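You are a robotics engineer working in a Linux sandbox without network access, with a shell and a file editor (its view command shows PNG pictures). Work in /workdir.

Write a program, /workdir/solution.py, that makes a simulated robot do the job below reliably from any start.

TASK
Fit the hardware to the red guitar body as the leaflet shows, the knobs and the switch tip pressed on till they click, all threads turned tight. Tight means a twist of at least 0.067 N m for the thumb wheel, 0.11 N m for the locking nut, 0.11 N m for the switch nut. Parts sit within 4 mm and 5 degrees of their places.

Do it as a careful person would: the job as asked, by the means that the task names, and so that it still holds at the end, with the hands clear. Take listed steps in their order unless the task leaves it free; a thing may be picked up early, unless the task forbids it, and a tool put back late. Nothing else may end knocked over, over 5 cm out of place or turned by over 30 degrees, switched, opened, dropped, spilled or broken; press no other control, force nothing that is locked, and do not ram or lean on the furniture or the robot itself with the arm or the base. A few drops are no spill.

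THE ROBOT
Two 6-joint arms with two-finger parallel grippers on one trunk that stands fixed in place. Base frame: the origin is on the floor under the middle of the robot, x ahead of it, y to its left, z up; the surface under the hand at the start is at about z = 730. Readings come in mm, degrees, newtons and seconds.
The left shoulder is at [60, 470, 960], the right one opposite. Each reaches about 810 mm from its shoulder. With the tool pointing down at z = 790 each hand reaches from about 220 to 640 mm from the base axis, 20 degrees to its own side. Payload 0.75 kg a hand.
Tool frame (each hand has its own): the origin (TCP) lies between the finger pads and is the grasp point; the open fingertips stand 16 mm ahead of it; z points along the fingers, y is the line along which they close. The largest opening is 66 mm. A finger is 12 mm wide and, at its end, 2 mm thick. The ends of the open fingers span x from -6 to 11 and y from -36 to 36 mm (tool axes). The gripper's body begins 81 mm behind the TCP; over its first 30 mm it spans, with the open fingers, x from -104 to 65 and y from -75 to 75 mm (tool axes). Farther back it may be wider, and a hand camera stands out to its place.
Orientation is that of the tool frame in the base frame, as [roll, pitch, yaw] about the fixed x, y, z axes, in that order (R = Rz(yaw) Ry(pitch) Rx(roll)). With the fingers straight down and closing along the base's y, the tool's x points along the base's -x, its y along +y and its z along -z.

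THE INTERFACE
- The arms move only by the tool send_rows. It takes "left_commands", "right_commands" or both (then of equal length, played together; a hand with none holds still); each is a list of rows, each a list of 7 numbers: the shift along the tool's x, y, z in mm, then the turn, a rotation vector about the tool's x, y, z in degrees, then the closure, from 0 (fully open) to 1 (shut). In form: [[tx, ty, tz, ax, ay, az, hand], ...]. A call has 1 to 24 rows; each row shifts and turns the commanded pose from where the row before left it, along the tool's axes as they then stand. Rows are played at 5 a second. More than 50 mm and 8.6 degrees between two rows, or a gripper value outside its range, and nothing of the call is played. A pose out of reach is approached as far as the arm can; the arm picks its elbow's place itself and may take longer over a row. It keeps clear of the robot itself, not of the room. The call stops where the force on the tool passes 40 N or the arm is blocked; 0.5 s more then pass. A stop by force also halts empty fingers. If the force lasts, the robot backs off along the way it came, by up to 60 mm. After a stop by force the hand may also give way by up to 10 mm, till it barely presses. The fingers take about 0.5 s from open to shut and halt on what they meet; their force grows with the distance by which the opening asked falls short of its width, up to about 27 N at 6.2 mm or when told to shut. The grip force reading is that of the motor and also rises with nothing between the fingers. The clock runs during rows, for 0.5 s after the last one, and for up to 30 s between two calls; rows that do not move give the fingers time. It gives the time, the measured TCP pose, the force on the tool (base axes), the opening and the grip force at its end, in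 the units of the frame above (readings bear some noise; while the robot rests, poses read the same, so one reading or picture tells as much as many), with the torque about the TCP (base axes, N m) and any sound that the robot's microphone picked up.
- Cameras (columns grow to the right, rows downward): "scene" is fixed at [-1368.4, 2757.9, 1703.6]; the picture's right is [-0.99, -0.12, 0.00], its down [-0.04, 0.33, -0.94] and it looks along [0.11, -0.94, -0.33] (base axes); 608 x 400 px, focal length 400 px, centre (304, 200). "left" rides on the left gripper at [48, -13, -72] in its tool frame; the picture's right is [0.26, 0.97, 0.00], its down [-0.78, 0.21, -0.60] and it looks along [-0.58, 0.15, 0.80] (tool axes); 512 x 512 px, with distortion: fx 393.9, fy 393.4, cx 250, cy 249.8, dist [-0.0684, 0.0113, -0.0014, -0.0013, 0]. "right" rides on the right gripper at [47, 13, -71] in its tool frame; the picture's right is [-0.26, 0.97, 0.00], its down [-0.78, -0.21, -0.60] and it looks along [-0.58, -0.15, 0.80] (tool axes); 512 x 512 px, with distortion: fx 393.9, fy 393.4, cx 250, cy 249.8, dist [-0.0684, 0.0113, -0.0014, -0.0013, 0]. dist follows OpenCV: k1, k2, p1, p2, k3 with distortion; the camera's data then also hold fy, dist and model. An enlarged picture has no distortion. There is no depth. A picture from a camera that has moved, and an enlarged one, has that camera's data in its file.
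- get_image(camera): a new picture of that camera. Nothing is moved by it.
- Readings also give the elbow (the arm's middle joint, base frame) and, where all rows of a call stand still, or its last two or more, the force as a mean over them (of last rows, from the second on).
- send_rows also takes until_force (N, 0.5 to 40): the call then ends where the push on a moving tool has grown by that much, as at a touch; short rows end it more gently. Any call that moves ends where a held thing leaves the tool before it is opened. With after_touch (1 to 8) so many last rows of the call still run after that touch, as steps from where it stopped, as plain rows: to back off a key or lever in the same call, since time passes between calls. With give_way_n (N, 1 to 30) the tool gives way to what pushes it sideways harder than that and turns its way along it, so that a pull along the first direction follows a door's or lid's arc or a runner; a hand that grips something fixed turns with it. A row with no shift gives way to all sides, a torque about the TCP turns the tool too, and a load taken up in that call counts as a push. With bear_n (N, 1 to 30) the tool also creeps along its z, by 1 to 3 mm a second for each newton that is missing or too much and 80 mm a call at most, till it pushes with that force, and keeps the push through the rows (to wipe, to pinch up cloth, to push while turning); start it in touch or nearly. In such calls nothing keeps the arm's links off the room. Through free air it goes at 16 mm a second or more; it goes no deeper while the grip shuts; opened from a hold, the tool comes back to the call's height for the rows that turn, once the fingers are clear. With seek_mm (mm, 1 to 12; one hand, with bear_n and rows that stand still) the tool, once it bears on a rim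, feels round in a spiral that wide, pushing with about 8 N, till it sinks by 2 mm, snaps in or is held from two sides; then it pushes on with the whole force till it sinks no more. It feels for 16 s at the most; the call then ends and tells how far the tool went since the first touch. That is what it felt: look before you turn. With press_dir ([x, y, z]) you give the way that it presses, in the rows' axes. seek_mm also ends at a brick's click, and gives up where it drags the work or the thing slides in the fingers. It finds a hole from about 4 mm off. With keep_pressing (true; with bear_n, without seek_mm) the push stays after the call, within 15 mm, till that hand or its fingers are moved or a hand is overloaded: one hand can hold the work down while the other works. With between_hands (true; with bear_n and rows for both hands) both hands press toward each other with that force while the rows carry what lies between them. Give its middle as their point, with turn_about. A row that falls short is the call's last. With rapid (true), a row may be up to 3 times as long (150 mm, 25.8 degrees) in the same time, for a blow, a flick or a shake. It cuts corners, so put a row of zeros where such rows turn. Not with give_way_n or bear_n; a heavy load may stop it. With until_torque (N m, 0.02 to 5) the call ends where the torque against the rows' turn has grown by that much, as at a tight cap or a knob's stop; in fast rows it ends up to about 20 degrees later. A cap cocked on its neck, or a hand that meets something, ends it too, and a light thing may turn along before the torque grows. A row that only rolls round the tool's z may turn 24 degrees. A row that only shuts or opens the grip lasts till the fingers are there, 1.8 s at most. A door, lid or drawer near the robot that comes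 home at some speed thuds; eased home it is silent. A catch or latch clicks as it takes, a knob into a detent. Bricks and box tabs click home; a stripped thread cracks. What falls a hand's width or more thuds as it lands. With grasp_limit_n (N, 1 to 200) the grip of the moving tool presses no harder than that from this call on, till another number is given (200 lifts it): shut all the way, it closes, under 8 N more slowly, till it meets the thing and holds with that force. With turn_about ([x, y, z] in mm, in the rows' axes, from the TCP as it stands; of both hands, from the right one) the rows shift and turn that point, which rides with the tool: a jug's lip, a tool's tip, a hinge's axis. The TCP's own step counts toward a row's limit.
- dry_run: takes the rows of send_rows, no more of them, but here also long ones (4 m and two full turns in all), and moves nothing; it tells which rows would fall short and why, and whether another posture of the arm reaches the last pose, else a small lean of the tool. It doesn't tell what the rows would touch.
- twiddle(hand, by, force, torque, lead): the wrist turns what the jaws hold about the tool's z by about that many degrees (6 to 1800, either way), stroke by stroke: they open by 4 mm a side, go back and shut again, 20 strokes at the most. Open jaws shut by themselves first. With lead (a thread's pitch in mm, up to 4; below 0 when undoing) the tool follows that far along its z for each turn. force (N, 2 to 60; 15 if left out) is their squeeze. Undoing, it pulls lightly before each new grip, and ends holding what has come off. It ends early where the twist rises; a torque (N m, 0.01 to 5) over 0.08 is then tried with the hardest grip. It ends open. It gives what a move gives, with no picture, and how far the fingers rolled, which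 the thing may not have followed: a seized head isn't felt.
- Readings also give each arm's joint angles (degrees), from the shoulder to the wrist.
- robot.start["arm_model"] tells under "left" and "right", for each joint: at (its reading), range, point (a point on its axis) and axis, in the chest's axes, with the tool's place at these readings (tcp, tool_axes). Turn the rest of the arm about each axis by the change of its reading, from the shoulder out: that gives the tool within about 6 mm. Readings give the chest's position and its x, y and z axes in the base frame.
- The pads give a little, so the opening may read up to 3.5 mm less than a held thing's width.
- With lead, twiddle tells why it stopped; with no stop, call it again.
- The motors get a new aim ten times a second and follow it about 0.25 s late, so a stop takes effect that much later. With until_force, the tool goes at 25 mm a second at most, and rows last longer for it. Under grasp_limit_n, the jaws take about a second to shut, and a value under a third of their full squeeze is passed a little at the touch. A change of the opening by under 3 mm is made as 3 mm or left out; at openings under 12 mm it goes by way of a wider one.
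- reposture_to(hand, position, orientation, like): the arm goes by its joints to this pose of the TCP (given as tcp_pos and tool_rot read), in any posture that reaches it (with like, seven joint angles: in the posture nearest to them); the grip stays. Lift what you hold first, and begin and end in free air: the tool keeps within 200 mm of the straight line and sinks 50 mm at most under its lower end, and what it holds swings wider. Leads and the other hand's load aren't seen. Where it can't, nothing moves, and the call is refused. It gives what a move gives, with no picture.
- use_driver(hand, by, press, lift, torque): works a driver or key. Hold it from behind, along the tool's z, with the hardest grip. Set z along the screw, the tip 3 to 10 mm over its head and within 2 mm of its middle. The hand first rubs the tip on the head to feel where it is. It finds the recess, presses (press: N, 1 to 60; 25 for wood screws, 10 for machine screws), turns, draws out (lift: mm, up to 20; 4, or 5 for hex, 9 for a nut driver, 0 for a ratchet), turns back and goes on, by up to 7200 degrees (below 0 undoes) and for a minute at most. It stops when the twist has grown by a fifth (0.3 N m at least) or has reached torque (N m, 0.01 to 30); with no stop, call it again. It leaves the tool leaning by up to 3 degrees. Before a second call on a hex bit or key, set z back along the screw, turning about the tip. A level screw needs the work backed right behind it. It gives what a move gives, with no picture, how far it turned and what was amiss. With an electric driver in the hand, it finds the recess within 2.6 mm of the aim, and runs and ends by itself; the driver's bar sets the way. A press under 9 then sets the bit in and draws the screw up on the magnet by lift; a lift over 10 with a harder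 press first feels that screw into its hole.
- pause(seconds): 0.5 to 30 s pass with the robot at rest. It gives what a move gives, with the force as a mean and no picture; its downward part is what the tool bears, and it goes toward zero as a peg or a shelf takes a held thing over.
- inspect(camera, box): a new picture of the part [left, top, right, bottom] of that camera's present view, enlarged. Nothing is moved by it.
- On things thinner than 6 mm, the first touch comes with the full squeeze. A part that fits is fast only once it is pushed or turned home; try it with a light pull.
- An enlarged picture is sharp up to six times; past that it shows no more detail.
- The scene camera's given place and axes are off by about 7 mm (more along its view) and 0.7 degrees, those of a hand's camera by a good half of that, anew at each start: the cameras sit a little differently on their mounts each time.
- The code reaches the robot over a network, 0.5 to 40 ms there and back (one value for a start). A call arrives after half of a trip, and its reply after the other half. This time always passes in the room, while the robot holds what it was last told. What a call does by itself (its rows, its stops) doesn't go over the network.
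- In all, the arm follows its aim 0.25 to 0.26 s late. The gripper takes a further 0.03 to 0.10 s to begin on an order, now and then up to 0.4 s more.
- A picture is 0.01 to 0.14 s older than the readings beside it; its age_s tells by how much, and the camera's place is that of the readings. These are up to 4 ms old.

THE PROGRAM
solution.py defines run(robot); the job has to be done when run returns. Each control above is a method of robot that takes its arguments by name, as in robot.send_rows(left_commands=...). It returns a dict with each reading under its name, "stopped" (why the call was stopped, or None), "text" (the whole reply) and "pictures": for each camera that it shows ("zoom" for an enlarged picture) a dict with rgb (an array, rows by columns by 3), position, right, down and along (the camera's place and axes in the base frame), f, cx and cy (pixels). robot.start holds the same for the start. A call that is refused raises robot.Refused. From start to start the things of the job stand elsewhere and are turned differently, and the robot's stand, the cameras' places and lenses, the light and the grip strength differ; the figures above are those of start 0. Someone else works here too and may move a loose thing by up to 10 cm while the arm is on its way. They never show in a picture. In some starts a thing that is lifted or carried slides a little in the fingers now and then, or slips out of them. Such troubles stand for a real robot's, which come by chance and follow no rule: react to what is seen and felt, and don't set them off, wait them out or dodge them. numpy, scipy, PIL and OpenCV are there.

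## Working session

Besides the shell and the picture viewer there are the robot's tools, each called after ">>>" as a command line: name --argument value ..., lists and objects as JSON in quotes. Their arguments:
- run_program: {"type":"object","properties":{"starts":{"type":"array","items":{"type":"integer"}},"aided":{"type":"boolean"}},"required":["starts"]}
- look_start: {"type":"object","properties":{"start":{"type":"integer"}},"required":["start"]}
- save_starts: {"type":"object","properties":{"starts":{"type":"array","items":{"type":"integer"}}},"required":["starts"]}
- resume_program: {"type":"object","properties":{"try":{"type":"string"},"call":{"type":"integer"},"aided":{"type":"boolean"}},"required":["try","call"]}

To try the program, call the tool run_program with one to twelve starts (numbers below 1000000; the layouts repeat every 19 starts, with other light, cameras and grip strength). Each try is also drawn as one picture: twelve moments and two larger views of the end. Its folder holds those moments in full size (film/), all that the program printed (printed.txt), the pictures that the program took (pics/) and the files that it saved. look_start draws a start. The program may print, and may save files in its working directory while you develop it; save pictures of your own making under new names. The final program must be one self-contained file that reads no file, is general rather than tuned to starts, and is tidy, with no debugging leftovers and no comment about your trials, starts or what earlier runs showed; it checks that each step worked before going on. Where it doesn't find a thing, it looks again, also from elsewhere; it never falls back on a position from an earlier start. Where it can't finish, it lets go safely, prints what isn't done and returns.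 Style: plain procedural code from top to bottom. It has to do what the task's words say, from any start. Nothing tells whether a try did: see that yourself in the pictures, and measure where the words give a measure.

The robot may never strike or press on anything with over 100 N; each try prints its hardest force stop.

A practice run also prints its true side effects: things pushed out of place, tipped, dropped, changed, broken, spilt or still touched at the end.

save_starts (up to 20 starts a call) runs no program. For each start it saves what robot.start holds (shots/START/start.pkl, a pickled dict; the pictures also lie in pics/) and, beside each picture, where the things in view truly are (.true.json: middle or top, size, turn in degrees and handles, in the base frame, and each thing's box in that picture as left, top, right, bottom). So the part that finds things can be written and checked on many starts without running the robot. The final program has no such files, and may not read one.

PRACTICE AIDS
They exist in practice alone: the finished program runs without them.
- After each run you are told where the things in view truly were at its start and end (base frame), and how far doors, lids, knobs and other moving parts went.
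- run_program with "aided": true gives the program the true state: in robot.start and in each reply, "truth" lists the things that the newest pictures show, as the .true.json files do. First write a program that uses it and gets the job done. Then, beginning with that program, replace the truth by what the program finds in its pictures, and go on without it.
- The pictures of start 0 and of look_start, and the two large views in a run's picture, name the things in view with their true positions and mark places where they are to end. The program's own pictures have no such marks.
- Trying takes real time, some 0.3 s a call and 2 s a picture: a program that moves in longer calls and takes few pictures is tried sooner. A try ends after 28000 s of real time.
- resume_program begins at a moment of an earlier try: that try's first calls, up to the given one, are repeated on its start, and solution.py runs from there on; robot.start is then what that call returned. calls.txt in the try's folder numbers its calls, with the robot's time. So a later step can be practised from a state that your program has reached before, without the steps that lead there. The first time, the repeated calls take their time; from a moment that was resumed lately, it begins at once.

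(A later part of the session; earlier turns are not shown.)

>>> run_program --starts '[12,19,20,27,23,41,43,45,49,53,55,56]' --aided true

```text
start 12: the program ran to its end; ended at 1827 s after 1252 calls; force stops 0; side effects: none; picture: runs/054_start12/film.png
truly, at the start (base frame, mm): open-coil pickup middle [476.0, 263.0, 742.0], turned -88.0 degrees; pickup ring middle [575.0, -355.0, 749.0], turned -80.0 degrees; covered pickup middle [500.0, 342.0, 742.0], turned -69.0 degrees; pickup ring middle [593.0, -453.0, 749.0], turned -80.0 degrees; guitar bridge middle [655.0, 254.0, 736.0], turned -93.0 degrees; tailpiece middle [701.0, 319.0, 737.0], turned -120.0 degrees; switch washer middle [483.0, -351.0, 748.0], turned -80.0 degrees; thumb wheel middle [422.0, -348.0, 749.0], turned -80.0 degrees; locking nut middle [441.0, -458.0, 746.0], turned -80.0 degrees; thumb wheel middle [431.0, -403.0, 749.0], turned -80.0 degrees; locking nut middle [451.0, -513.0, 746.0], turned -80.0 degrees; volume knob middle [363.0, -358.0, 747.0], turned -80.0 degrees; volume knob middle [382.0, -468.0, 747.0], turned -80.0 degrees; tone knob middle [372.0, -413.0, 747.0], turned -80.0 degrees; tone knob middle [392.0, -523.0, 747.0], turned -80.0 degrees; switch nut middle [495.0, -420.0, 751.0], turned -80.0 degrees
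truly, at the end (base frame, mm): covered pickup middle [376.0, -196.0, 777.0], turned -78.0 degrees; pickup ring middle [375.0, -196.0, 782.0], turned -78.0 degrees; tailpiece middle [340.0, -17.0, 789.0], turned -79.0 degrees; locking nut middle [379.0, -8.0, 800.0], turned -62.0 degrees; valve middle [453.0, 475.0, 779.0], turned -90.0 degrees; parts board middle [493.0, -420.0, 740.0], turned -80.0 degrees; valve holder middle [453.0, 475.0, 739.0], turned -90.0 degrees; guitar body middle [355.0, -97.0, 769.0], turned -78.0 degrees; scrap tray middle [583.0, 460.0, 746.0], turned -90.0 degrees; burnt valve middle [486.0, 644.0, 833.0], turned -90.0 degrees; valve cage middle [486.0, 690.0, 855.0], turned -90.0 degrees; valve middle [486.0, 702.0, 833.0], turned -90.0 degrees
All parts are fitted.

start 19: the program ran to its end; ended at 1653 s after 1116 calls; force stops 0; side effects: none; picture: runs/054_start19/film.png
truly, at the start (base frame, mm): open-coil pickup middle [470.0, 300.0, 742.0], turned -76.0 degrees; pickup ring middle [571.0, -372.0, 749.0], turned -79.0 degrees; covered pickup middle [360.0, 238.0, 742.0], turned -64.0 degrees; pickup ring middle [590.0, -470.0, 749.0], turned -79.0 degrees; guitar bridge middle [630.0, 283.0, 736.0], turned -60.0 degrees; tailpiece middle [742.0, 251.0, 737.0], turned -118.0 degrees; switch washer middle [479.0, -370.0, 748.0], turned -79.0 degrees; thumb wheel middle [417.0, -367.0, 749.0], turned -79.0 degrees; locking nut middle [438.0, -477.0, 746.0], turned -79.0 degrees; thumb wheel middle [428.0, -422.0, 749.0], turned -79.0 degrees; locking nut middle [449.0, -532.0, 746.0], turned -79.0 degrees; volume knob middle [358.0, -379.0, 747.0], turned -79.0 degrees; volume knob middle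 [380.0, -489.0, 747.0], turned -79.0 degrees; tone knob middle [369.0, -434.0, 747.0], turned -79.0 degrees; tone knob middle [390.0, -544.0, 747.0], turned -79.0 degrees; switch nut middle [492.0, -438.0, 751.0], turned -79.0 degrees
truly, at the end (base frame, mm): covered pickup middle [396.0, -186.0, 778.0], turned -73.0 degrees; pickup ring middle [395.0, -186.0, 783.0], turned -73.0 degrees; tailpiece middle [342.0, -12.0, 789.0], turned -73.0 degrees; locking nut middle [381.0, 0.0, 800.0], turned -36.0 degrees; valve middle [453.0, 475.0, 779.0], turned -90.0 degrees; valve holder middle [453.0, 475.0, 739.0], turned -90.0 degrees; parts board middle [491.0, -438.0, 740.0], turned -79.0 degrees; guitar body middle [365.0, -91.0, 769.0], turned -73.0 degrees; scrap tray middle [583.0, 460.0, 746.0], turned -90.0 degrees; valve cage middle [486.0, 690.0, 855.0], turned -90.0 degrees
All parts are fitted.

start 20: the program ran to its end; ended at 1739 s after 1190 calls; force stops 0; side effects: gb body is still touched; picture: runs/054_start20/film.png
truly, at the start (base frame, mm): open-coil pickup middle [457.0, 289.0, 742.0], turned -76.0 degrees; pickup ring middle [597.0, -354.0, 749.0], turned -75.0 degrees; covered pickup middle [340.0, 271.0, 742.0], turned -114.0 degrees; pickup ring middle [624.0, -450.0, 749.0], turned -75.0 degrees; guitar bridge middle [590.0, 253.0, 736.0], turned -97.0 degrees; tailpiece middle [652.0, 321.0, 737.0], turned -116.0 degrees; switch washer middle [505.0, -358.0, 748.0], turned -75.0 degrees; thumb wheel middle [443.0, -361.0, 749.0], turned -75.0 degrees; locking nut middle [473.0, -469.0, 746.0], turned -75.0 degrees; thumb wheel middle [458.0, -415.0, 749.0], turned -75.0 degrees; locking nut middle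 [488.0, -523.0, 746.0], turned -75.0 degrees; volume knob middle [386.0, -377.0, 747.0], turned -75.0 degrees; volume knob middle [415.0, -485.0, 747.0], turned -75.0 degrees; tone knob middle [401.0, -431.0, 747.0], turned -75.0 degrees; tone knob middle [430.0, -539.0, 747.0], turned -75.0 degrees; switch nut middle [524.0, -426.0, 751.0], turned -75.0 degrees
truly, at the end (base frame, mm): covered pickup middle [387.0, -189.0, 777.0], turned -74.0 degrees; pickup ring middle [386.0, -190.0, 782.0], turned -74.0 degrees; tailpiece middle [336.0, -14.0, 789.0], turned -75.0 degrees; switch washer middle [301.0, -188.0, 778.0], turned -40.0 degrees; locking nut middle [376.0, -3.0, 800.0], turned -34.0 degrees; valve middle [453.0, 475.0, 779.0], turned -90.0 degrees; valve holder middle [453.0, 475.0, 739.0], turned -90.0 degrees; parts board middle [522.0, -426.0, 740.0], turned -75.0 degrees; guitar body middle [359.0, -93.0, 769.0], turned -74.0 degrees; scrap tray middle [583.0, 460.0, 746.0], turned -90.0 degrees; burnt valve middle [486.0, 644.0, 833.0], turned -90.0 degrees; valve cage middle [486.0, 690.0, 855.0], turned -90.0 degrees; valve middle [486.0, 702.0, 833.0], turned -90.0 degrees
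All parts are fitted.

start 27: the program ran to its end; ended at 292 s after 154 calls; force stops 0; side effects: none; picture: runs/054_start27/film.png
truly, at the start (base frame, mm): open-coil pickup middle [498.0, 273.0, 742.0], turned -93.0 degrees; pickup ring middle [663.0, -393.0, 749.0], turned -99.0 degrees; covered pickup middle [377.0, 324.0, 742.0], turned -81.0 degrees; pickup ring middle [648.0, -492.0, 749.0], turned -99.0 degrees; guitar bridge middle [619.0, 256.0, 736.0], turned -88.0 degrees; tailpiece middle [597.0, 335.0, 737.0], turned -84.0 degrees; switch washer middle [577.0, -359.0, 748.0], turned -99.0 degrees; thumb wheel middle [520.0, -336.0, 749.0], turned -99.0 degrees; locking nut middle [503.0, -447.0, 746.0], turned -99.0 degrees; thumb wheel middle [512.0, -391.0, 749.0], turned -99.0 degrees; locking nut middle [494.0, -502.0, 746.0], turned -99.0 degrees; volume knob middle [461.0, -327.0, 747.0], turned -99.0 degrees; volume knob middle [444.0, -437.0, 747.0], turned -99.0 degrees; tone knob middle [452.0, -382.0, 747.0], turned -99.0 degrees; tone knob middle [435.0, -493.0, 747.0], turned -99.0 degrees; switch nut middle [567.0, -428.0, 751.0], turned -99.0 degrees
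truly, at the end (base frame, mm): open-coil pickup middle [498.0, 273.0, 742.0], turned -93.0 degrees; pickup ring middle [663.0, -393.0, 749.0], turned -99.0 degrees; covered pickup middle [377.0, 324.0, 742.0], turned -81.0 degrees; pickup ring middle [648.0, -492.0, 749.0], turned -99.0 degrees; switch washer middle [577.0, -359.0, 748.0], turned -99.0 degrees; thumb wheel middle [520.0, -336.0, 749.0], turned -99.0 degrees; locking nut middle [503.0, -447.0, 746.0], turned -99.0 degrees; thumb wheel middle [512.0, -391.0, 749.0], turned -99.0 degrees; locking nut middle [494.0, -502.0, 746.0], turned -99.0 degrees; volume knob middle [461.0, -327.0, 747.0], turned -99.0 degrees; volume knob middle [444.0, -437.0, 747.0], turned -99.0 degrees; tone knob middle [452.0, -382.0, 747.0], turned -99.0 degrees; tone knob middle [435.0, -493.0, 747.0], turned -99.0 degrees; switch nut middle [567.0, -428.0, 751.0], turned -99.0 degrees; switch tip middle [557.0, -493.0, 749.0], turned -99.0 degrees; valve middle [453.0, 475.0, 779.0], turned -90.0 degrees
The body and the parts board could not be found and brought within reach.
Not done: thumb wheel, thumb wheel, bridge, tailpiece, locking nut, locking nut, open-coil pickup, covered pickup, switch washer, pickup ring, pickup ring, switch nut, volume knob, volume knob, tone knob, tone knob, switch tip

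start 23: the program ran to its end; ended at 1777 s after 1192 calls; force stops 0; side effects: none; picture: runs/054_start23/film.png
truly, at the start (base frame, mm): open-coil pickup middle [418.0, 263.0, 742.0], turned -75.0 degrees; pickup ring middle [621.0, -431.0, 749.0], turned -114.0 degrees; covered pickup middle [460.0, 329.0, 742.0], turned -87.0 degrees; pickup ring middle [581.0, -523.0, 749.0], turned -114.0 degrees; guitar bridge middle [719.0, 266.0, 736.0], turned -71.0 degrees; tailpiece middle [606.0, 302.0, 737.0], turned -98.0 degrees; switch washer middle [546.0, -377.0, 748.0], turned -114.0 degrees; thumb wheel middle [497.0, -340.0, 749.0], turned -114.0 degrees; locking nut middle [452.0, -443.0, 746.0], turned -114.0 degrees; thumb wheel middle [475.0, -391.0, 749.0], turned -114.0 degrees; locking nut middle [430.0, -494.0, 746.0], turned -114.0 degrees; volume knob middle [442.0, -316.0, 747.0], turned -114.0 degrees; volume knob middle [397.0, -419.0, 747.0], turned -114.0 degrees; tone knob middle [420.0, -367.0, 747.0], turned -114.0 degrees; tone knob middle [375.0, -470.0, 747.0], turned -114.0 degrees; switch nut middle [518.0, -441.0, 751.0], turned -114.0 degrees
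truly, at the end (base frame, mm): covered pickup middle [398.0, -184.0, 778.0], turned -72.0 degrees; pickup ring middle [397.0, -185.0, 783.0], turned -72.0 degrees; tailpiece middle [341.0, -11.0, 789.0], turned -73.0 degrees; locking nut middle [381.0, 2.0, 800.0], turned -93.0 degrees; valve middle [453.0, 475.0, 779.0], turned -90.0 degrees; valve holder middle [453.0, 475.0, 739.0], turned -90.0 degrees; parts board middle [515.0, -441.0, 740.0], turned -113.0 degrees; guitar body middle [366.0, -89.0, 769.0], turned -72.0 degrees; scrap tray middle [580.0, 470.0, 746.0], turned -87.0 degrees; valve cage middle [486.0, 690.0, 855.0], turned -90.0 degrees
All parts are fitted.

start 41: the program ran to its end; ended at 1678 s after 1133 calls; force stops 0; side effects: none; picture: runs/054_start41/film.png
truly, at the start (base frame, mm): open-coil pickup middle [412.0, 274.0, 742.0], turned -53.0 degrees; pickup ring middle [603.0, -418.0, 749.0], turned -107.0 degrees; covered pickup middle [470.0, 379.0, 742.0], turned -69.0 degrees; pickup ring middle [574.0, -514.0, 749.0], turned -107.0 degrees; guitar bridge middle [620.0, 243.0, 736.0], turned -80.0 degrees; tailpiece middle [581.0, 336.0, 737.0], turned -125.0 degrees; locking nut middle [437.0, -450.0, 746.0], turned -107.0 degrees; locking nut middle [421.0, -503.0, 746.0], turned -107.0 degrees; volume knob middle [411.0, -325.0, 747.0], turned -107.0 degrees; volume knob middle [379.0, -433.0, 747.0], turned -107.0 degrees; tone knob middle [395.0, -379.0, 747.0], turned -107.0 degrees; tone knob middle [363.0, -486.0, 747.0], turned -107.0 degrees; switch nut middle [502.0, -440.0, 751.0], turned -107.0 degrees; switch tip middle [484.0, -502.0, 749.0], turned -107.0 degrees; guitar body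 middle [557.0, -30.0, 770.0], turned -90.0 degrees; parts board middle [502.0, -440.0, 740.0], turned -107.0 degrees
truly, at the end (base frame, mm): covered pickup middle [389.0, -184.0, 777.0], turned -78.0 degrees; pickup ring middle [389.0, -184.0, 782.0], turned -78.0 degrees; tailpiece middle [351.0, -5.0, 790.0], turned -78.0 degrees; locking nut middle [391.0, 3.0, 801.0], turned -66.0 degrees; valve middle [453.0, 475.0, 779.0], turned -90.0 degrees; valve holder middle [453.0, 475.0, 739.0], turned -90.0 degrees; parts board middle [501.0, -440.0, 740.0], turned -106.0 degrees; guitar body middle [367.0, -86.0, 769.0], turned -78.0 degrees; scrap tray middle [583.0, 460.0, 746.0], turned -90.0 degrees; burnt valve middle [486.0, 644.0, 833.0], turned -90.0 degrees; valve cage middle [486.0, 690.0, 855.0], turned -90.0 degrees; valve middle [486.0, 702.0, 833.0], turned -90.0 degrees
All parts are fitted.

start 43: the program ran to its end; ended at 1631 s after 1140 calls; force stops 0; side effects: none; picture: runs/054_start43/film.png
truly, at the start (base frame, mm): open-coil pickup middle [412.0, 260.0, 742.0], turned -89.0 degrees; pickup ring middle [603.0, -355.0, 749.0], turned -95.0 degrees; covered pickup middle [499.0, 361.0, 742.0], turned -88.0 degrees; pickup ring middle [594.0, -455.0, 749.0], turned -95.0 degrees; guitar bridge middle [676.0, 246.0, 736.0], turned -94.0 degrees; tailpiece middle [705.0, 339.0, 737.0], turned -115.0 degrees; switch washer middle [515.0, -327.0, 748.0], turned -95.0 degrees; thumb wheel middle [456.0, -309.0, 749.0], turned -95.0 degrees; locking nut middle [447.0, -420.0, 746.0], turned -95.0 degrees; thumb wheel middle [451.0, -364.0, 749.0], turned -95.0 degrees; locking nut middle [442.0, -476.0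, 746.0], turned -95.0 degrees; volume knob middle [396.0, -304.0, 747.0], turned -95.0 degrees; volume knob middle [387.0, -415.0, 747.0], turned -95.0 degrees; tone knob middle [392.0, -359.0, 747.0], turned -95.0 degrees; tone knob middle [382.0, -471.0, 747.0], turned -95.0 degrees; switch nut middle [509.0, -397.0, 751.0], turned -95.0 degrees
truly, at the end (base frame, mm): covered pickup middle [385.0, -185.0, 777.0], turned -78.0 degrees; pickup ring middle [385.0, -186.0, 782.0], turned -78.0 degrees; tailpiece middle [347.0, -7.0, 790.0], turned -79.0 degrees; locking nut middle [387.0, 1.0, 801.0], turned -79.0 degrees; valve middle [453.0, 475.0, 779.0], turned -90.0 degrees; valve holder middle [453.0, 475.0, 739.0], turned -90.0 degrees; parts board middle [506.0, -403.0, 740.0], turned -93.0 degrees; guitar body middle [363.0, -88.0, 769.0], turned -78.0 degrees; scrap tray middle [583.0, 460.0, 746.0], turned -90.0 degrees; burnt valve middle [486.0, 644.0, 833.0], turned -90.0 degrees; valve cage middle [486.0, 690.0, 855.0], turned -90.0 degrees; valve middle [486.0, 702.0, 833.0], turned -90.0 degrees
All parts are fitted.

start 45: the program ran to its end; ended at 295 s after 156 calls; force stops 0; side effects: none; picture: runs/054_start45/film.png
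truly, at the start (base frame, mm): open-coil pickup middle [415.0, 256.0, 742.0], turned -75.0 degrees; pickup ring middle [642.0, -364.0, 749.0], turned -81.0 degrees; covered pickup middle [390.0, 346.0, 742.0], turned -59.0 degrees; pickup ring middle [658.0, -462.0, 749.0], turned -81.0 degrees; guitar bridge middle [522.0, 258.0, 736.0], turned -66.0 degrees; tailpiece middle [715.0, 299.0, 737.0], turned -101.0 degrees; switch washer middle [550.0, -359.0, 748.0], turned -81.0 degrees; thumb wheel middle [488.0, -355.0, 749.0], turned -81.0 degrees; locking nut middle [507.0, -465.0, 746.0], turned -81.0 degrees; thumb wheel middle [497.0, -410.0, 749.0], turned -81.0 degrees; locking nut middle [516.0, -520.0, 746.0], turned -81.0 degrees; volume knob middle [429.0, -365.0, 747.0], turned -81.0 degrees; volume knob middle [447.0, -475.0, 747.0], turned -81.0 degrees; tone knob middle [438.0, -420.0, 747.0], turned -81.0 degrees; tone knob middle [456.0, -530.0, 747.0], turned -81.0 degrees; switch nut middle [561.0, -428.0, 751.0], turned -81.0 degrees
truly, at the end (base frame, mm): open-coil pickup middle [415.0, 256.0, 742.0], turned -75.0 degrees; pickup ring middle [642.0, -364.0, 749.0], turned -81.0 degrees; covered pickup middle [390.0, 346.0, 742.0], turned -59.0 degrees; pickup ring middle [658.0, -462.0, 749.0], turned -81.0 degrees; tailpiece middle [715.0, 299.0, 737.0], turned -101.0 degrees; switch washer middle [550.0, -359.0, 748.0], turned -81.0 degrees; thumb wheel middle [488.0, -355.0, 749.0], turned -81.0 degrees; locking nut middle [507.0, -465.0, 746.0], turned -81.0 degrees; thumb wheel middle [497.0, -410.0, 749.0], turned -81.0 degrees; locking nut middle [516.0, -520.0, 746.0], turned -81.0 degrees; volume knob middle [429.0, -365.0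, 747.0], turned -81.0 degrees; volume knob middle [447.0, -475.0, 747.0], turned -81.0 degrees; tone knob middle [438.0, -420.0, 747.0], turned -81.0 degrees; tone knob middle [456.0, -530.0, 747.0], turned -81.0 degrees; switch nut middle [561.0, -428.0, 751.0], turned -81.0 degrees; switch tip middle [572.0, -492.0, 749.0], turned -81.0 degrees
The body and the parts board could not be found and brought within reach.
Not done: thumb wheel, thumb wheel, bridge, tailpiece, locking nut, locking nut, open-coil pickup, covered pickup, switch washer, pickup ring, pickup ring, switch nut, volume knob, volume knob, tone knob, tone knob, switch tip

start 49: the program ran to its end; ended at 276 s after 147 calls; force stops 0; side effects: none; picture: runs/054_start49/film.png
truly, at the start (base frame, mm): open-coil pickup middle [475.0, 265.0, 742.0], turned -84.0 degrees; pickup ring middle [622.0, -417.0, 749.0], turned -108.0 degrees; covered pickup middle [420.0, 343.0, 742.0], turned -123.0 degrees; pickup ring middle [592.0, -512.0, 749.0], turned -108.0 degrees; tailpiece middle [539.0, 341.0, 737.0], turned -87.0 degrees; switch washer middle [542.0, -370.0, 748.0], turned -108.0 degrees; thumb wheel middle [489.0, -339.0, 749.0], turned -108.0 degrees; locking nut middle [456.0, -446.0, 746.0], turned -108.0 degrees; thumb wheel middle [472.0, -392.0, 749.0], turned -108.0 degrees; volume knob middle [432.0, -321.0, 747.0], turned -108.0 degrees; volume knob middle [398.0, -428.0, 747.0], turned -108.0 degrees; tone knob middle [415.0, -374.0, 747.0], turned -108.0 degrees; tone knob middle [382.0, -481.0, 747.0], turned -108.0 degrees; switch nut middle [521.0, -437.0, 751.0], turned -108.0 degrees; switch tip middle [502.0, -499.0, 749.0], turned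 -108.0 degrees; guitar body middle [557.0, -30.0, 770.0], turned -90.0 degrees
truly, at the end (base frame, mm): open-coil pickup middle [475.0, 265.0, 742.0], turned -84.0 degrees; pickup ring middle [622.0, -417.0, 749.0], turned -108.0 degrees; covered pickup middle [420.0, 343.0, 742.0], turned -123.0 degrees; pickup ring middle [592.0, -512.0, 749.0], turned -108.0 degrees; guitar bridge middle [600.0, 264.0, 736.0], turned -79.0 degrees; tailpiece middle [539.0, 341.0, 737.0], turned -87.0 degrees; switch washer middle [542.0, -370.0, 748.0], turned -108.0 degrees; thumb wheel middle [489.0, -339.0, 749.0], turned -108.0 degrees; locking nut middle [456.0, -446.0, 746.0], turned -108.0 degrees; thumb wheel middle [472.0, -392.0, 749.0], turned -108.0 degrees; volume knob middle [432.0, -321.0, 747.0], turned -108.0 degrees; volume knob middle [398.0, -428.0, 747.0], turned -108.0 degrees; tone knob middle [415.0, -374.0, 747.0], turned -108.0 degrees; tone knob middle [382.0, -481.0, 747.0], turned -108.0 degrees; switch nut middle [521.0, -437.0, 751.0], turned -108.0 degrees; switch tip middle [502.0, -499.0, 749.0], turned -108.0 degrees
The body and the parts board could not be found and brought within reach.
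Not done: thumb wheel, thumb wheel, bridge, tailpiece, locking nut, locking nut, open-coil pickup, covered pickup, switch washer, pickup ring, pickup ring, switch nut, volume knob, volume knob, tone knob, tone knob, switch tip

start 53: the program ran to its end; ended at 282 s after 146 calls; force stops 0; side effects: none; picture: runs/054_start53/film.png
truly, at the start (base frame, mm): open-coil pickup middle [396.0, 250.0, 742.0], turned -71.0 degrees; pickup ring middle [683.0, -352.0, 749.0], turned -82.0 degrees; covered pickup middle [474.0, 344.0, 742.0], turned -86.0 degrees; pickup ring middle [696.0, -451.0, 749.0], turned -82.0 degrees; tailpiece middle [634.0, 345.0, 737.0], turned -57.0 degrees; switch washer middle [591.0, -345.0, 748.0], turned -82.0 degrees; thumb wheel middle [529.0, -339.0, 749.0], turned -82.0 degrees; locking nut middle [545.0, -450.0, 746.0], turned -82.0 degrees; thumb wheel middle [537.0, -395.0, 749.0], turned -82.0 degrees; locking nut middle [553.0, -506.0, 746.0], turned -82.0 degrees; volume knob middle [470.0, -348.0, 747.0], turned -82.0 degrees; volume knob middle [485.0, -459.0, 747.0], turned -82.0 degrees; tone knob middle [478.0, -403.0, 747.0], turned -82.0 degrees; tone knob middle [493.0, -514.0, 747.0], turned -82.0 degrees; switch nut middle [600.0, -414.0, 751.0], turned -82.0 degrees; switch tip middle [609.0, -479.0, 749.0], turned -82.0 degrees
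truly, at the end (base frame, mm): open-coil pickup middle [396.0, 250.0, 742.0], turned -71.0 degrees; pickup ring middle [683.0, -352.0, 749.0], turned -82.0 degrees; covered pickup middle [474.0, 344.0, 742.0], turned -86.0 degrees; pickup ring middle [696.0, -451.0, 749.0], turned -82.0 degrees; switch washer middle [591.0, -345.0, 748.0], turned -82.0 degrees; thumb wheel middle [529.0, -339.0, 749.0], turned -82.0 degrees; locking nut middle [545.0, -450.0, 746.0], turned -82.0 degrees; thumb wheel middle [537.0, -395.0, 749.0], turned -82.0 degrees; locking nut middle [553.0, -506.0, 746.0], turned -82.0 degrees; volume knob middle [470.0, -348.0, 747.0], turned -82.0 degrees; volume knob middle [485.0, -459.0, 747.0], turned -82.0 degrees; tone knob middle [478.0, -403.0, 747.0], turned -82.0 degrees; tone knob middle [493.0, -514.0, 747.0], turned -82.0 degrees; switch nut middle [600.0, -414.0, 751.0], turned -82.0 degrees; switch tip middle [609.0, -479.0, 749.0], turned -82.0 degrees; valve middle [453.0, 475.0, 779.0], turned -90.0 degrees
The body and the parts board could not be found and brought within reach.
Not done: thumb wheel, thumb wheel, bridge, tailpiece, locking nut, locking nut, open-coil pickup, covered pickup, switch washer, pickup ring, pickup ring, switch nut, volume knob, volume knob, tone knob, tone knob, switch tip

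start 55: the program ran to its end; ended at 1693 s after 1156 calls; force stops 0; side effects: none; picture: runs/054_start55/film.png
truly, at the start (base frame, mm): open-coil pickup middle [374.0, 248.0, 742.0], turned -98.0 degrees; pickup ring middle [610.0, -420.0, 749.0], turned -110.0 degrees; covered pickup middle [445.0, 360.0, 742.0], turned -70.0 degrees; pickup ring middle [576.0, -514.0, 749.0], turned -110.0 degrees; guitar bridge middle [527.0, 254.0, 736.0], turned -95.0 degrees; tailpiece middle [738.0, 315.0, 737.0], turned -111.0 degrees; switch washer middle [533.0, -370.0, 748.0], turned -110.0 degrees; thumb wheel middle [481.0, -336.0, 749.0], turned -110.0 degrees; locking nut middle [442.0, -441.0, 746.0], turned -110.0 degrees; thumb wheel middle [462.0, -388.0, 749.0], turned -110.0 degrees; locking nut middle [423.0, -493.0, 746.0], turned -110.0 degrees; volume knob middle [425.0, -315.0, 747.0], turned -110.0 degrees; volume knob middle [386.0, -420.0, 747.0], turned -110.0 degrees; tone knob middle [406.0, -368.0, 747.0], turned -110.0 degrees; tone knob middle [367.0, -473.0, 747.0], turned -110.0 degrees; switch nut middle [508.0, -435.0, 751.0], turned -110.0 degrees
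truly, at the end (base frame, mm): covered pickup middle [382.0, -189.0, 777.0], turned -80.0 degrees; pickup ring middle [382.0, -190.0, 782.0], turned -80.0 degrees; tailpiece middle [349.0, -9.0, 790.0], turned -80.0 degrees; locking nut middle [388.0, -2.0, 801.0], turned -88.0 degrees; valve middle [453.0, 475.0, 779.0], turned -90.0 degrees; valve holder middle [453.0, 475.0, 739.0], turned -90.0 degrees; parts board middle [506.0, -438.0, 740.0], turned -110.0 degrees; guitar body middle [362.0, -90.0, 769.0], turned -79.0 degrees; scrap tray middle [583.0, 460.0, 746.0], turned -90.0 degrees; burnt valve middle [486.0, 644.0, 833.0], turned -90.0 degrees; valve cage middle [486.0, 690.0, 855.0], turned -90.0 degrees
All parts are fitted.

start 56: the program ran to its end; ended at 1789 s after 1213 calls; force stops 0; side effects: none; picture: runs/054_start56/film.png
truly, at the start (base frame, mm): open-coil pickup middle [503.0, 239.0, 742.0], turned -86.0 degrees; pickup ring middle [558.0, -380.0, 749.0], turned -102.0 degrees; covered pickup middle [364.0, 251.0, 742.0], turned -69.0 degrees; pickup ring middle [538.0, -478.0, 749.0], turned -102.0 degrees; guitar bridge middle [656.0, 240.0, 736.0], turned -89.0 degrees; tailpiece middle [569.0, 309.0, 737.0], turned -100.0 degrees; switch washer middle [474.0, -342.0, 748.0], turned -102.0 degrees; thumb wheel middle [419.0, -316.0, 749.0], turned -102.0 degrees; locking nut middle [396.0, -426.0, 746.0], turned -102.0 degrees; thumb wheel middle [407.0, -371.0, 749.0], turned -102.0 degrees; locking nut middle [384.0, -480.0, 746.0], turned -102.0 degrees; volume knob middle [360.0, -304.0, 747.0], turned -102.0 degrees; volume knob middle [337.0, -413.0, 747.0], turned -102.0 degrees; tone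 knob middle [348.0, -359.0, 747.0], turned -102.0 degrees; tone knob middle [325.0, -468.0, 747.0], turned -102.0 degrees; switch nut middle [460.0, -410.0, 751.0], turned -102.0 degrees
truly, at the end (base frame, mm): covered pickup middle [395.0, -186.0, 777.0], turned -74.0 degrees; pickup ring middle [395.0, -186.0, 782.0], turned -74.0 degrees; tailpiece middle [346.0, -11.0, 790.0], turned -75.0 degrees; locking nut middle [385.0, 0.0, 801.0], turned -65.0 degrees; valve middle [453.0, 475.0, 779.0], turned -90.0 degrees; parts board middle [458.0, -413.0, 740.0], turned -101.0 degrees; valve holder middle [453.0, 475.0, 739.0], turned -90.0 degrees; guitar body middle [367.0, -91.0, 769.0], turned -75.0 degrees; scrap tray middle [583.0, 460.0, 746.0], turned -90.0 degrees; valve cage middle [486.0, 690.0, 855.0], turned -90.0 degrees
All parts are fitted.
```

```bash
cd /workdir/dev; python3 summ.py 054; for s in 27 45 49 53; do echo == $s; grep -A1 "^= " ../runs/054_start$s/dev.txt | grep -v "^--\|^#\|^    f" | cut -c1-150 | tail -22; done; diff src_2/e_body.py src/e_body.py; diff src_2/d_find.py src/d_find.py;  diff src_2/c_arm.py src/c_arm.py; diff src_2/b_models.py src/b_models.py
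```

```text
054_start12 7:cpu[pick-782] 
054_start19  
054_start20 6:opu[again+640 again+646] 15:tone[R1091 R1108 R1140 press+1156] 
054_start23 3:tail[pick-360] 
054_start27  ['draw_body_near-153']
054_start41 4:lnut[SLIP406 seat-406 find+408] 
054_start43  
054_start45  ['draw_body_near-155']
054_start49  ['draw_body_near-146']
054_start53  ['draw_body_near-145']
054_start55 14:tone[pick-1051 again+1053 find+1055] 
054_start56  
== 27
= calibrate_camera right -> True calls 7-14 t=14 cpu 0.7
= survey board board -> True calls 14-24 t=36 cpu 4.1
       [ 567.3  -421.94  739.25] -8.3 [0.08 0.11] 1
= survey body body -> True calls 24-39 t=72 cpu 3.7
       [558.7    8.12 778.5 ] 0.1 [-0.02  0.  ] 2
= find_again right body -> True calls 52-54 t=103 cpu 0.7
       [558.26   8.26 778.91] -0.0 [-0.09  0.05] 3
= find_again right body -> True calls 67-69 t=132 cpu 0.7
       [557.85   7.67 778.63] -0.1 [-0.06  0.09] 4
= find_again right body -> True calls 82-84 t=160 cpu 0.7
       [551.72   7.18 778.32] -0.6 [-0.    0.13] 5
= find_again right body -> True calls 98-100 t=191 cpu 0.9
       [551.02   7.   778.35] -0.6 [-0.08  0.11] 6
= find_again right body -> True calls 120-122 t=229 cpu 0.7
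       [466.9   -4.44 778.3 ] -4.6 [-0.01  0.01] 7
= find_again right body -> True calls 131-133 t=251 cpu 0.7
       [425.85 -15.74 778.16] 9.2 [0.02 0.03] 8
= find_again right body -> True calls 141-143 t=269 cpu 0.8
       [389.5  -29.01 778.1 ] 7.3 [-1.31  0.02] 9
= find_again right body -> True calls 151-153 t=287 cpu 0.8
       [363.22 -52.47 777.78] 9.5 [-1.12  0.04] 10
= draw_body_near -> False calls 39-153 t=287 cpu 7.8
== 45
= calibrate_camera right -> True calls 7-14 t=13 cpu 0.4
= survey board board -> True calls 14-24 t=35 cpu 4.2
       [ 561.88 -438.42  739.18] 8.5 [ 0.06 -0.22] 1
= survey body body -> True calls 24-39 t=72 cpu 3.6
       [559.35   2.04 778.2 ] -0.2 [ 0.17 -0.23] 2
= find_again right body -> True calls 51-53 t=100 cpu 0.6
       [559.53   2.7  780.44] -0.3 [ 0.1  -0.31] 3
= find_again right body -> True calls 64-66 t=124 cpu 0.6
       [559.3    2.44 780.06] -0.3 [ 0.16 -0.27] 4
= find_again right body -> True calls 79-81 t=151 cpu 0.7
       [559.18   2.46 780.25] -0.4 [ 0.13 -0.31] 5
= find_again right body -> True calls 94-96 t=180 cpu 1.0
       [559.28   2.31 780.2 ] -0.4 [ 0.1  -0.31] 6
= find_again right body -> True calls 111-113 t=212 cpu 0.9
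       [559.28   2.13 779.9 ] -0.3 [ 0.14 -0.28] 7
= find_again right body -> True calls 125-127 t=238 cpu 0.7
       [558.88   2.38 779.82] -0.3 [ 0.16 -0.28] 8
= find_again right body -> True calls 139-141 t=264 cpu 0.8
       [558.84   2.7  780.11] -0.3 [ 0.13 -0.31] 9
= find_again right body -> True calls 153-155 t=290 cpu 0.8
       [558.84   2.55 780.05] -0.3 [ 0.09 -0.34] 10
= draw_body_near -> False calls 39-155 t=290 cpu 7.7
== 49
= calibrate_camera right -> True calls 7-14 t=14 cpu 0.7
= survey board board -> True calls 14-24 t=35 cpu 4.1
       [ 521.3  -433.86  739.15] -17.0 [0.02 0.15] 1
= survey body body -> True calls 24-39 t=72 cpu 3.7
       [558.82   6.5  778.08] 0.1 [-0.13  0.18] 2
= find_again right body -> True calls 54-56 t=107 cpu 0.7
       [559.07   6.59 778.73] 0.1 [-0.31  0.29] 3
= find_again right body -> True calls 69-71 t=135 cpu 0.6
       [558.5    7.11 778.35] 0.1 [-0.24  0.27] 4
= find_again right body -> True calls 82-84 t=159 cpu 0.8
       [552.83   6.2  778.68] -0.4 [-0.26  0.35] 5
= find_again right body -> True calls 97-99 t=188 cpu 0.7
       [552.1    6.08 778.36] -0.3 [-0.23  0.34] 6
= find_again right body -> True calls 114-116 t=215 cpu 0.9
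       [470.5   -6.67 778.03] -4.3 [-0.23  0.29] 7
= find_again right body -> True calls 124-126 t=235 cpu 0.8
       [429.01 -18.7  778.19] 8.1 [-0.23  0.24] 8
= find_again right body -> True calls 134-136 t=254 cpu 0.7
       [391.86 -31.52 777.89] 6.4 [-1.56  0.28] 9
= find_again right body -> True calls 144-146 t=272 cpu 0.8
       [360.39 -50.26 777.23] 10.8 [-1.28  0.33] 10
= draw_body_near -> False calls 39-146 t=272 cpu 7.6
== 53
= calibrate_camera right -> True calls 7-14 t=14 cpu 0.4
= survey board board -> True calls 14-24 t=36 cpu 4.0
       [ 595.73 -422.55  739.03] 7.5 [ 0.02 -0.1 ] 1
= survey body body -> True calls 24-39 t=73 cpu 3.7
       [555.82   0.47 778.36] -0.4 [ 0.15 -0.03] 2
= find_again right body -> True calls 52-54 t=102 cpu 0.7
       [554.9    0.45 779.05] -0.6 [ 0.1  -0.12] 3
= find_again right body -> True calls 65-67 t=128 cpu 0.6
       [554.11   0.15 778.59] -0.7 [ 0.13 -0.11] 4
= find_again right body -> True calls 78-80 t=152 cpu 0.7
       [554.23  -0.06 778.93] -0.7 [ 0.08 -0.03] 5
= find_again right body -> True calls 93-95 t=182 cpu 0.7
       [554.49   0.17 778.85] -0.7 [ 0.11 -0.12] 6
= find_again right body -> True calls 105-107 t=205 cpu 0.7
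       [553.4    0.14 778.75] -0.8 [ 0.1  -0.07] 7
= find_again right body -> True calls 117-119 t=228 cpu 0.9
       [552.45   0.31 778.84] -0.8 [ 0.07 -0.13] 8
= find_again right body -> True calls 130-132 t=253 cpu 0.9
       [551.88   0.43 778.89] -0.9 [ 0.1  -0.15] 9
= find_again right body -> True calls 143-145 t=277 cpu 0.8
       [550.72   0.09 778.8 ] -1.0 [ 0.18 -0.11] 10
= draw_body_near -> False calls 39-145 t=277 cpu 7.5
60,63c60,66
<     thing = WORLD[name]
<     anchor = thing["pose"] if thing["stand"] is None else WORLD["stands"][thing["stand"]]["pose"]
<     guess = nudge(anchor, difference(anchor, thing["pose"]) * [0, 0, 1, 1, 1, 0])
<     found = fit(behind_held(view), thing["edges"], guess, [0.3, 0.3, 0.7, 4, 4, 1.5], (14, 10, 7, 5, 4, 3, 2, 2))
---
>     thing, view, fits = WORLD[name], behind_held(view), []
>     guess = nudge(stand_of(thing), difference(stand_of(thing), thing["pose"]) * [0, 0, 1, 1, 1, 0])
>     for x, y in ((0, 0), (5, 0), (-5, 0), (0, 5), (0, -5), (10, 0), (-10, 0), (0, 10), (0, -10)):
>         fits.append(fit(view, thing["edges"], guess @ level(x, y, 0), [0.3, 0.3, 0.7, 4, 4, 1.5], (14, 10, 7, 5, 4, 3, 2, 2)))
>         if fits[0]["share"] > 0.78 or fits[0]["count"] < 40:
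>             break
>     found = max(fits, key=lambda found: found["share"] + 0.04 * (found is fits[0]))
333a334,337
> def stand_of(thing):
>     return thing["pose"] if thing["stand"] is None else WORLD["stands"][thing["stand"]]["pose"]
> 
> 
344a349,350
>     other = WORLD["board" if name == "body" else "body"]
>     before = stand_of(other)
346,348c352
<     for thing in (WORLD["body"], WORLD["board"]):
<         if thing["stand"] is not None:
<             thing["pose"] = WORLD["stands"][thing["stand"]]["pose"]
---
>     thing["pose"], other["pose"] = stand_of(thing), stand_of(other) @ inv(before) @ other["pose"]
18c18
<     (-36.5, -189.8), (-35, -218), (34.1, -220.6), (40.7, -201.7), (55, -192.2), (69.4, -196.8),
---
>     (-36.5, -189.8), (-35, -212), (-35, -232), (35, -232), (35, -218), (40.7, -201.7), (55, -192.2), (69.4, -196.8),
167c167,168
< # Threads: twist, what makes it tight; run, its degrees from rest to home; squeeze, the grip to turn it.
---
> # Threads: twist, what makes it tight; run, its degrees from rest to home; squeeze, the grip to turn it;
> # turning, the fingertips' height where they have to clear a neighbour.
179c180
<     "locking nut": {"edges": locking_nut_edges, "size": (17, 17, 13.5), "grip": 6.0, "landmark": True,
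---
>     "locking nut": {"edges": locking_nut_edges, "size": (17, 17, 13.5), "grip": 2.5, "turning": 6, "landmark": True,
```

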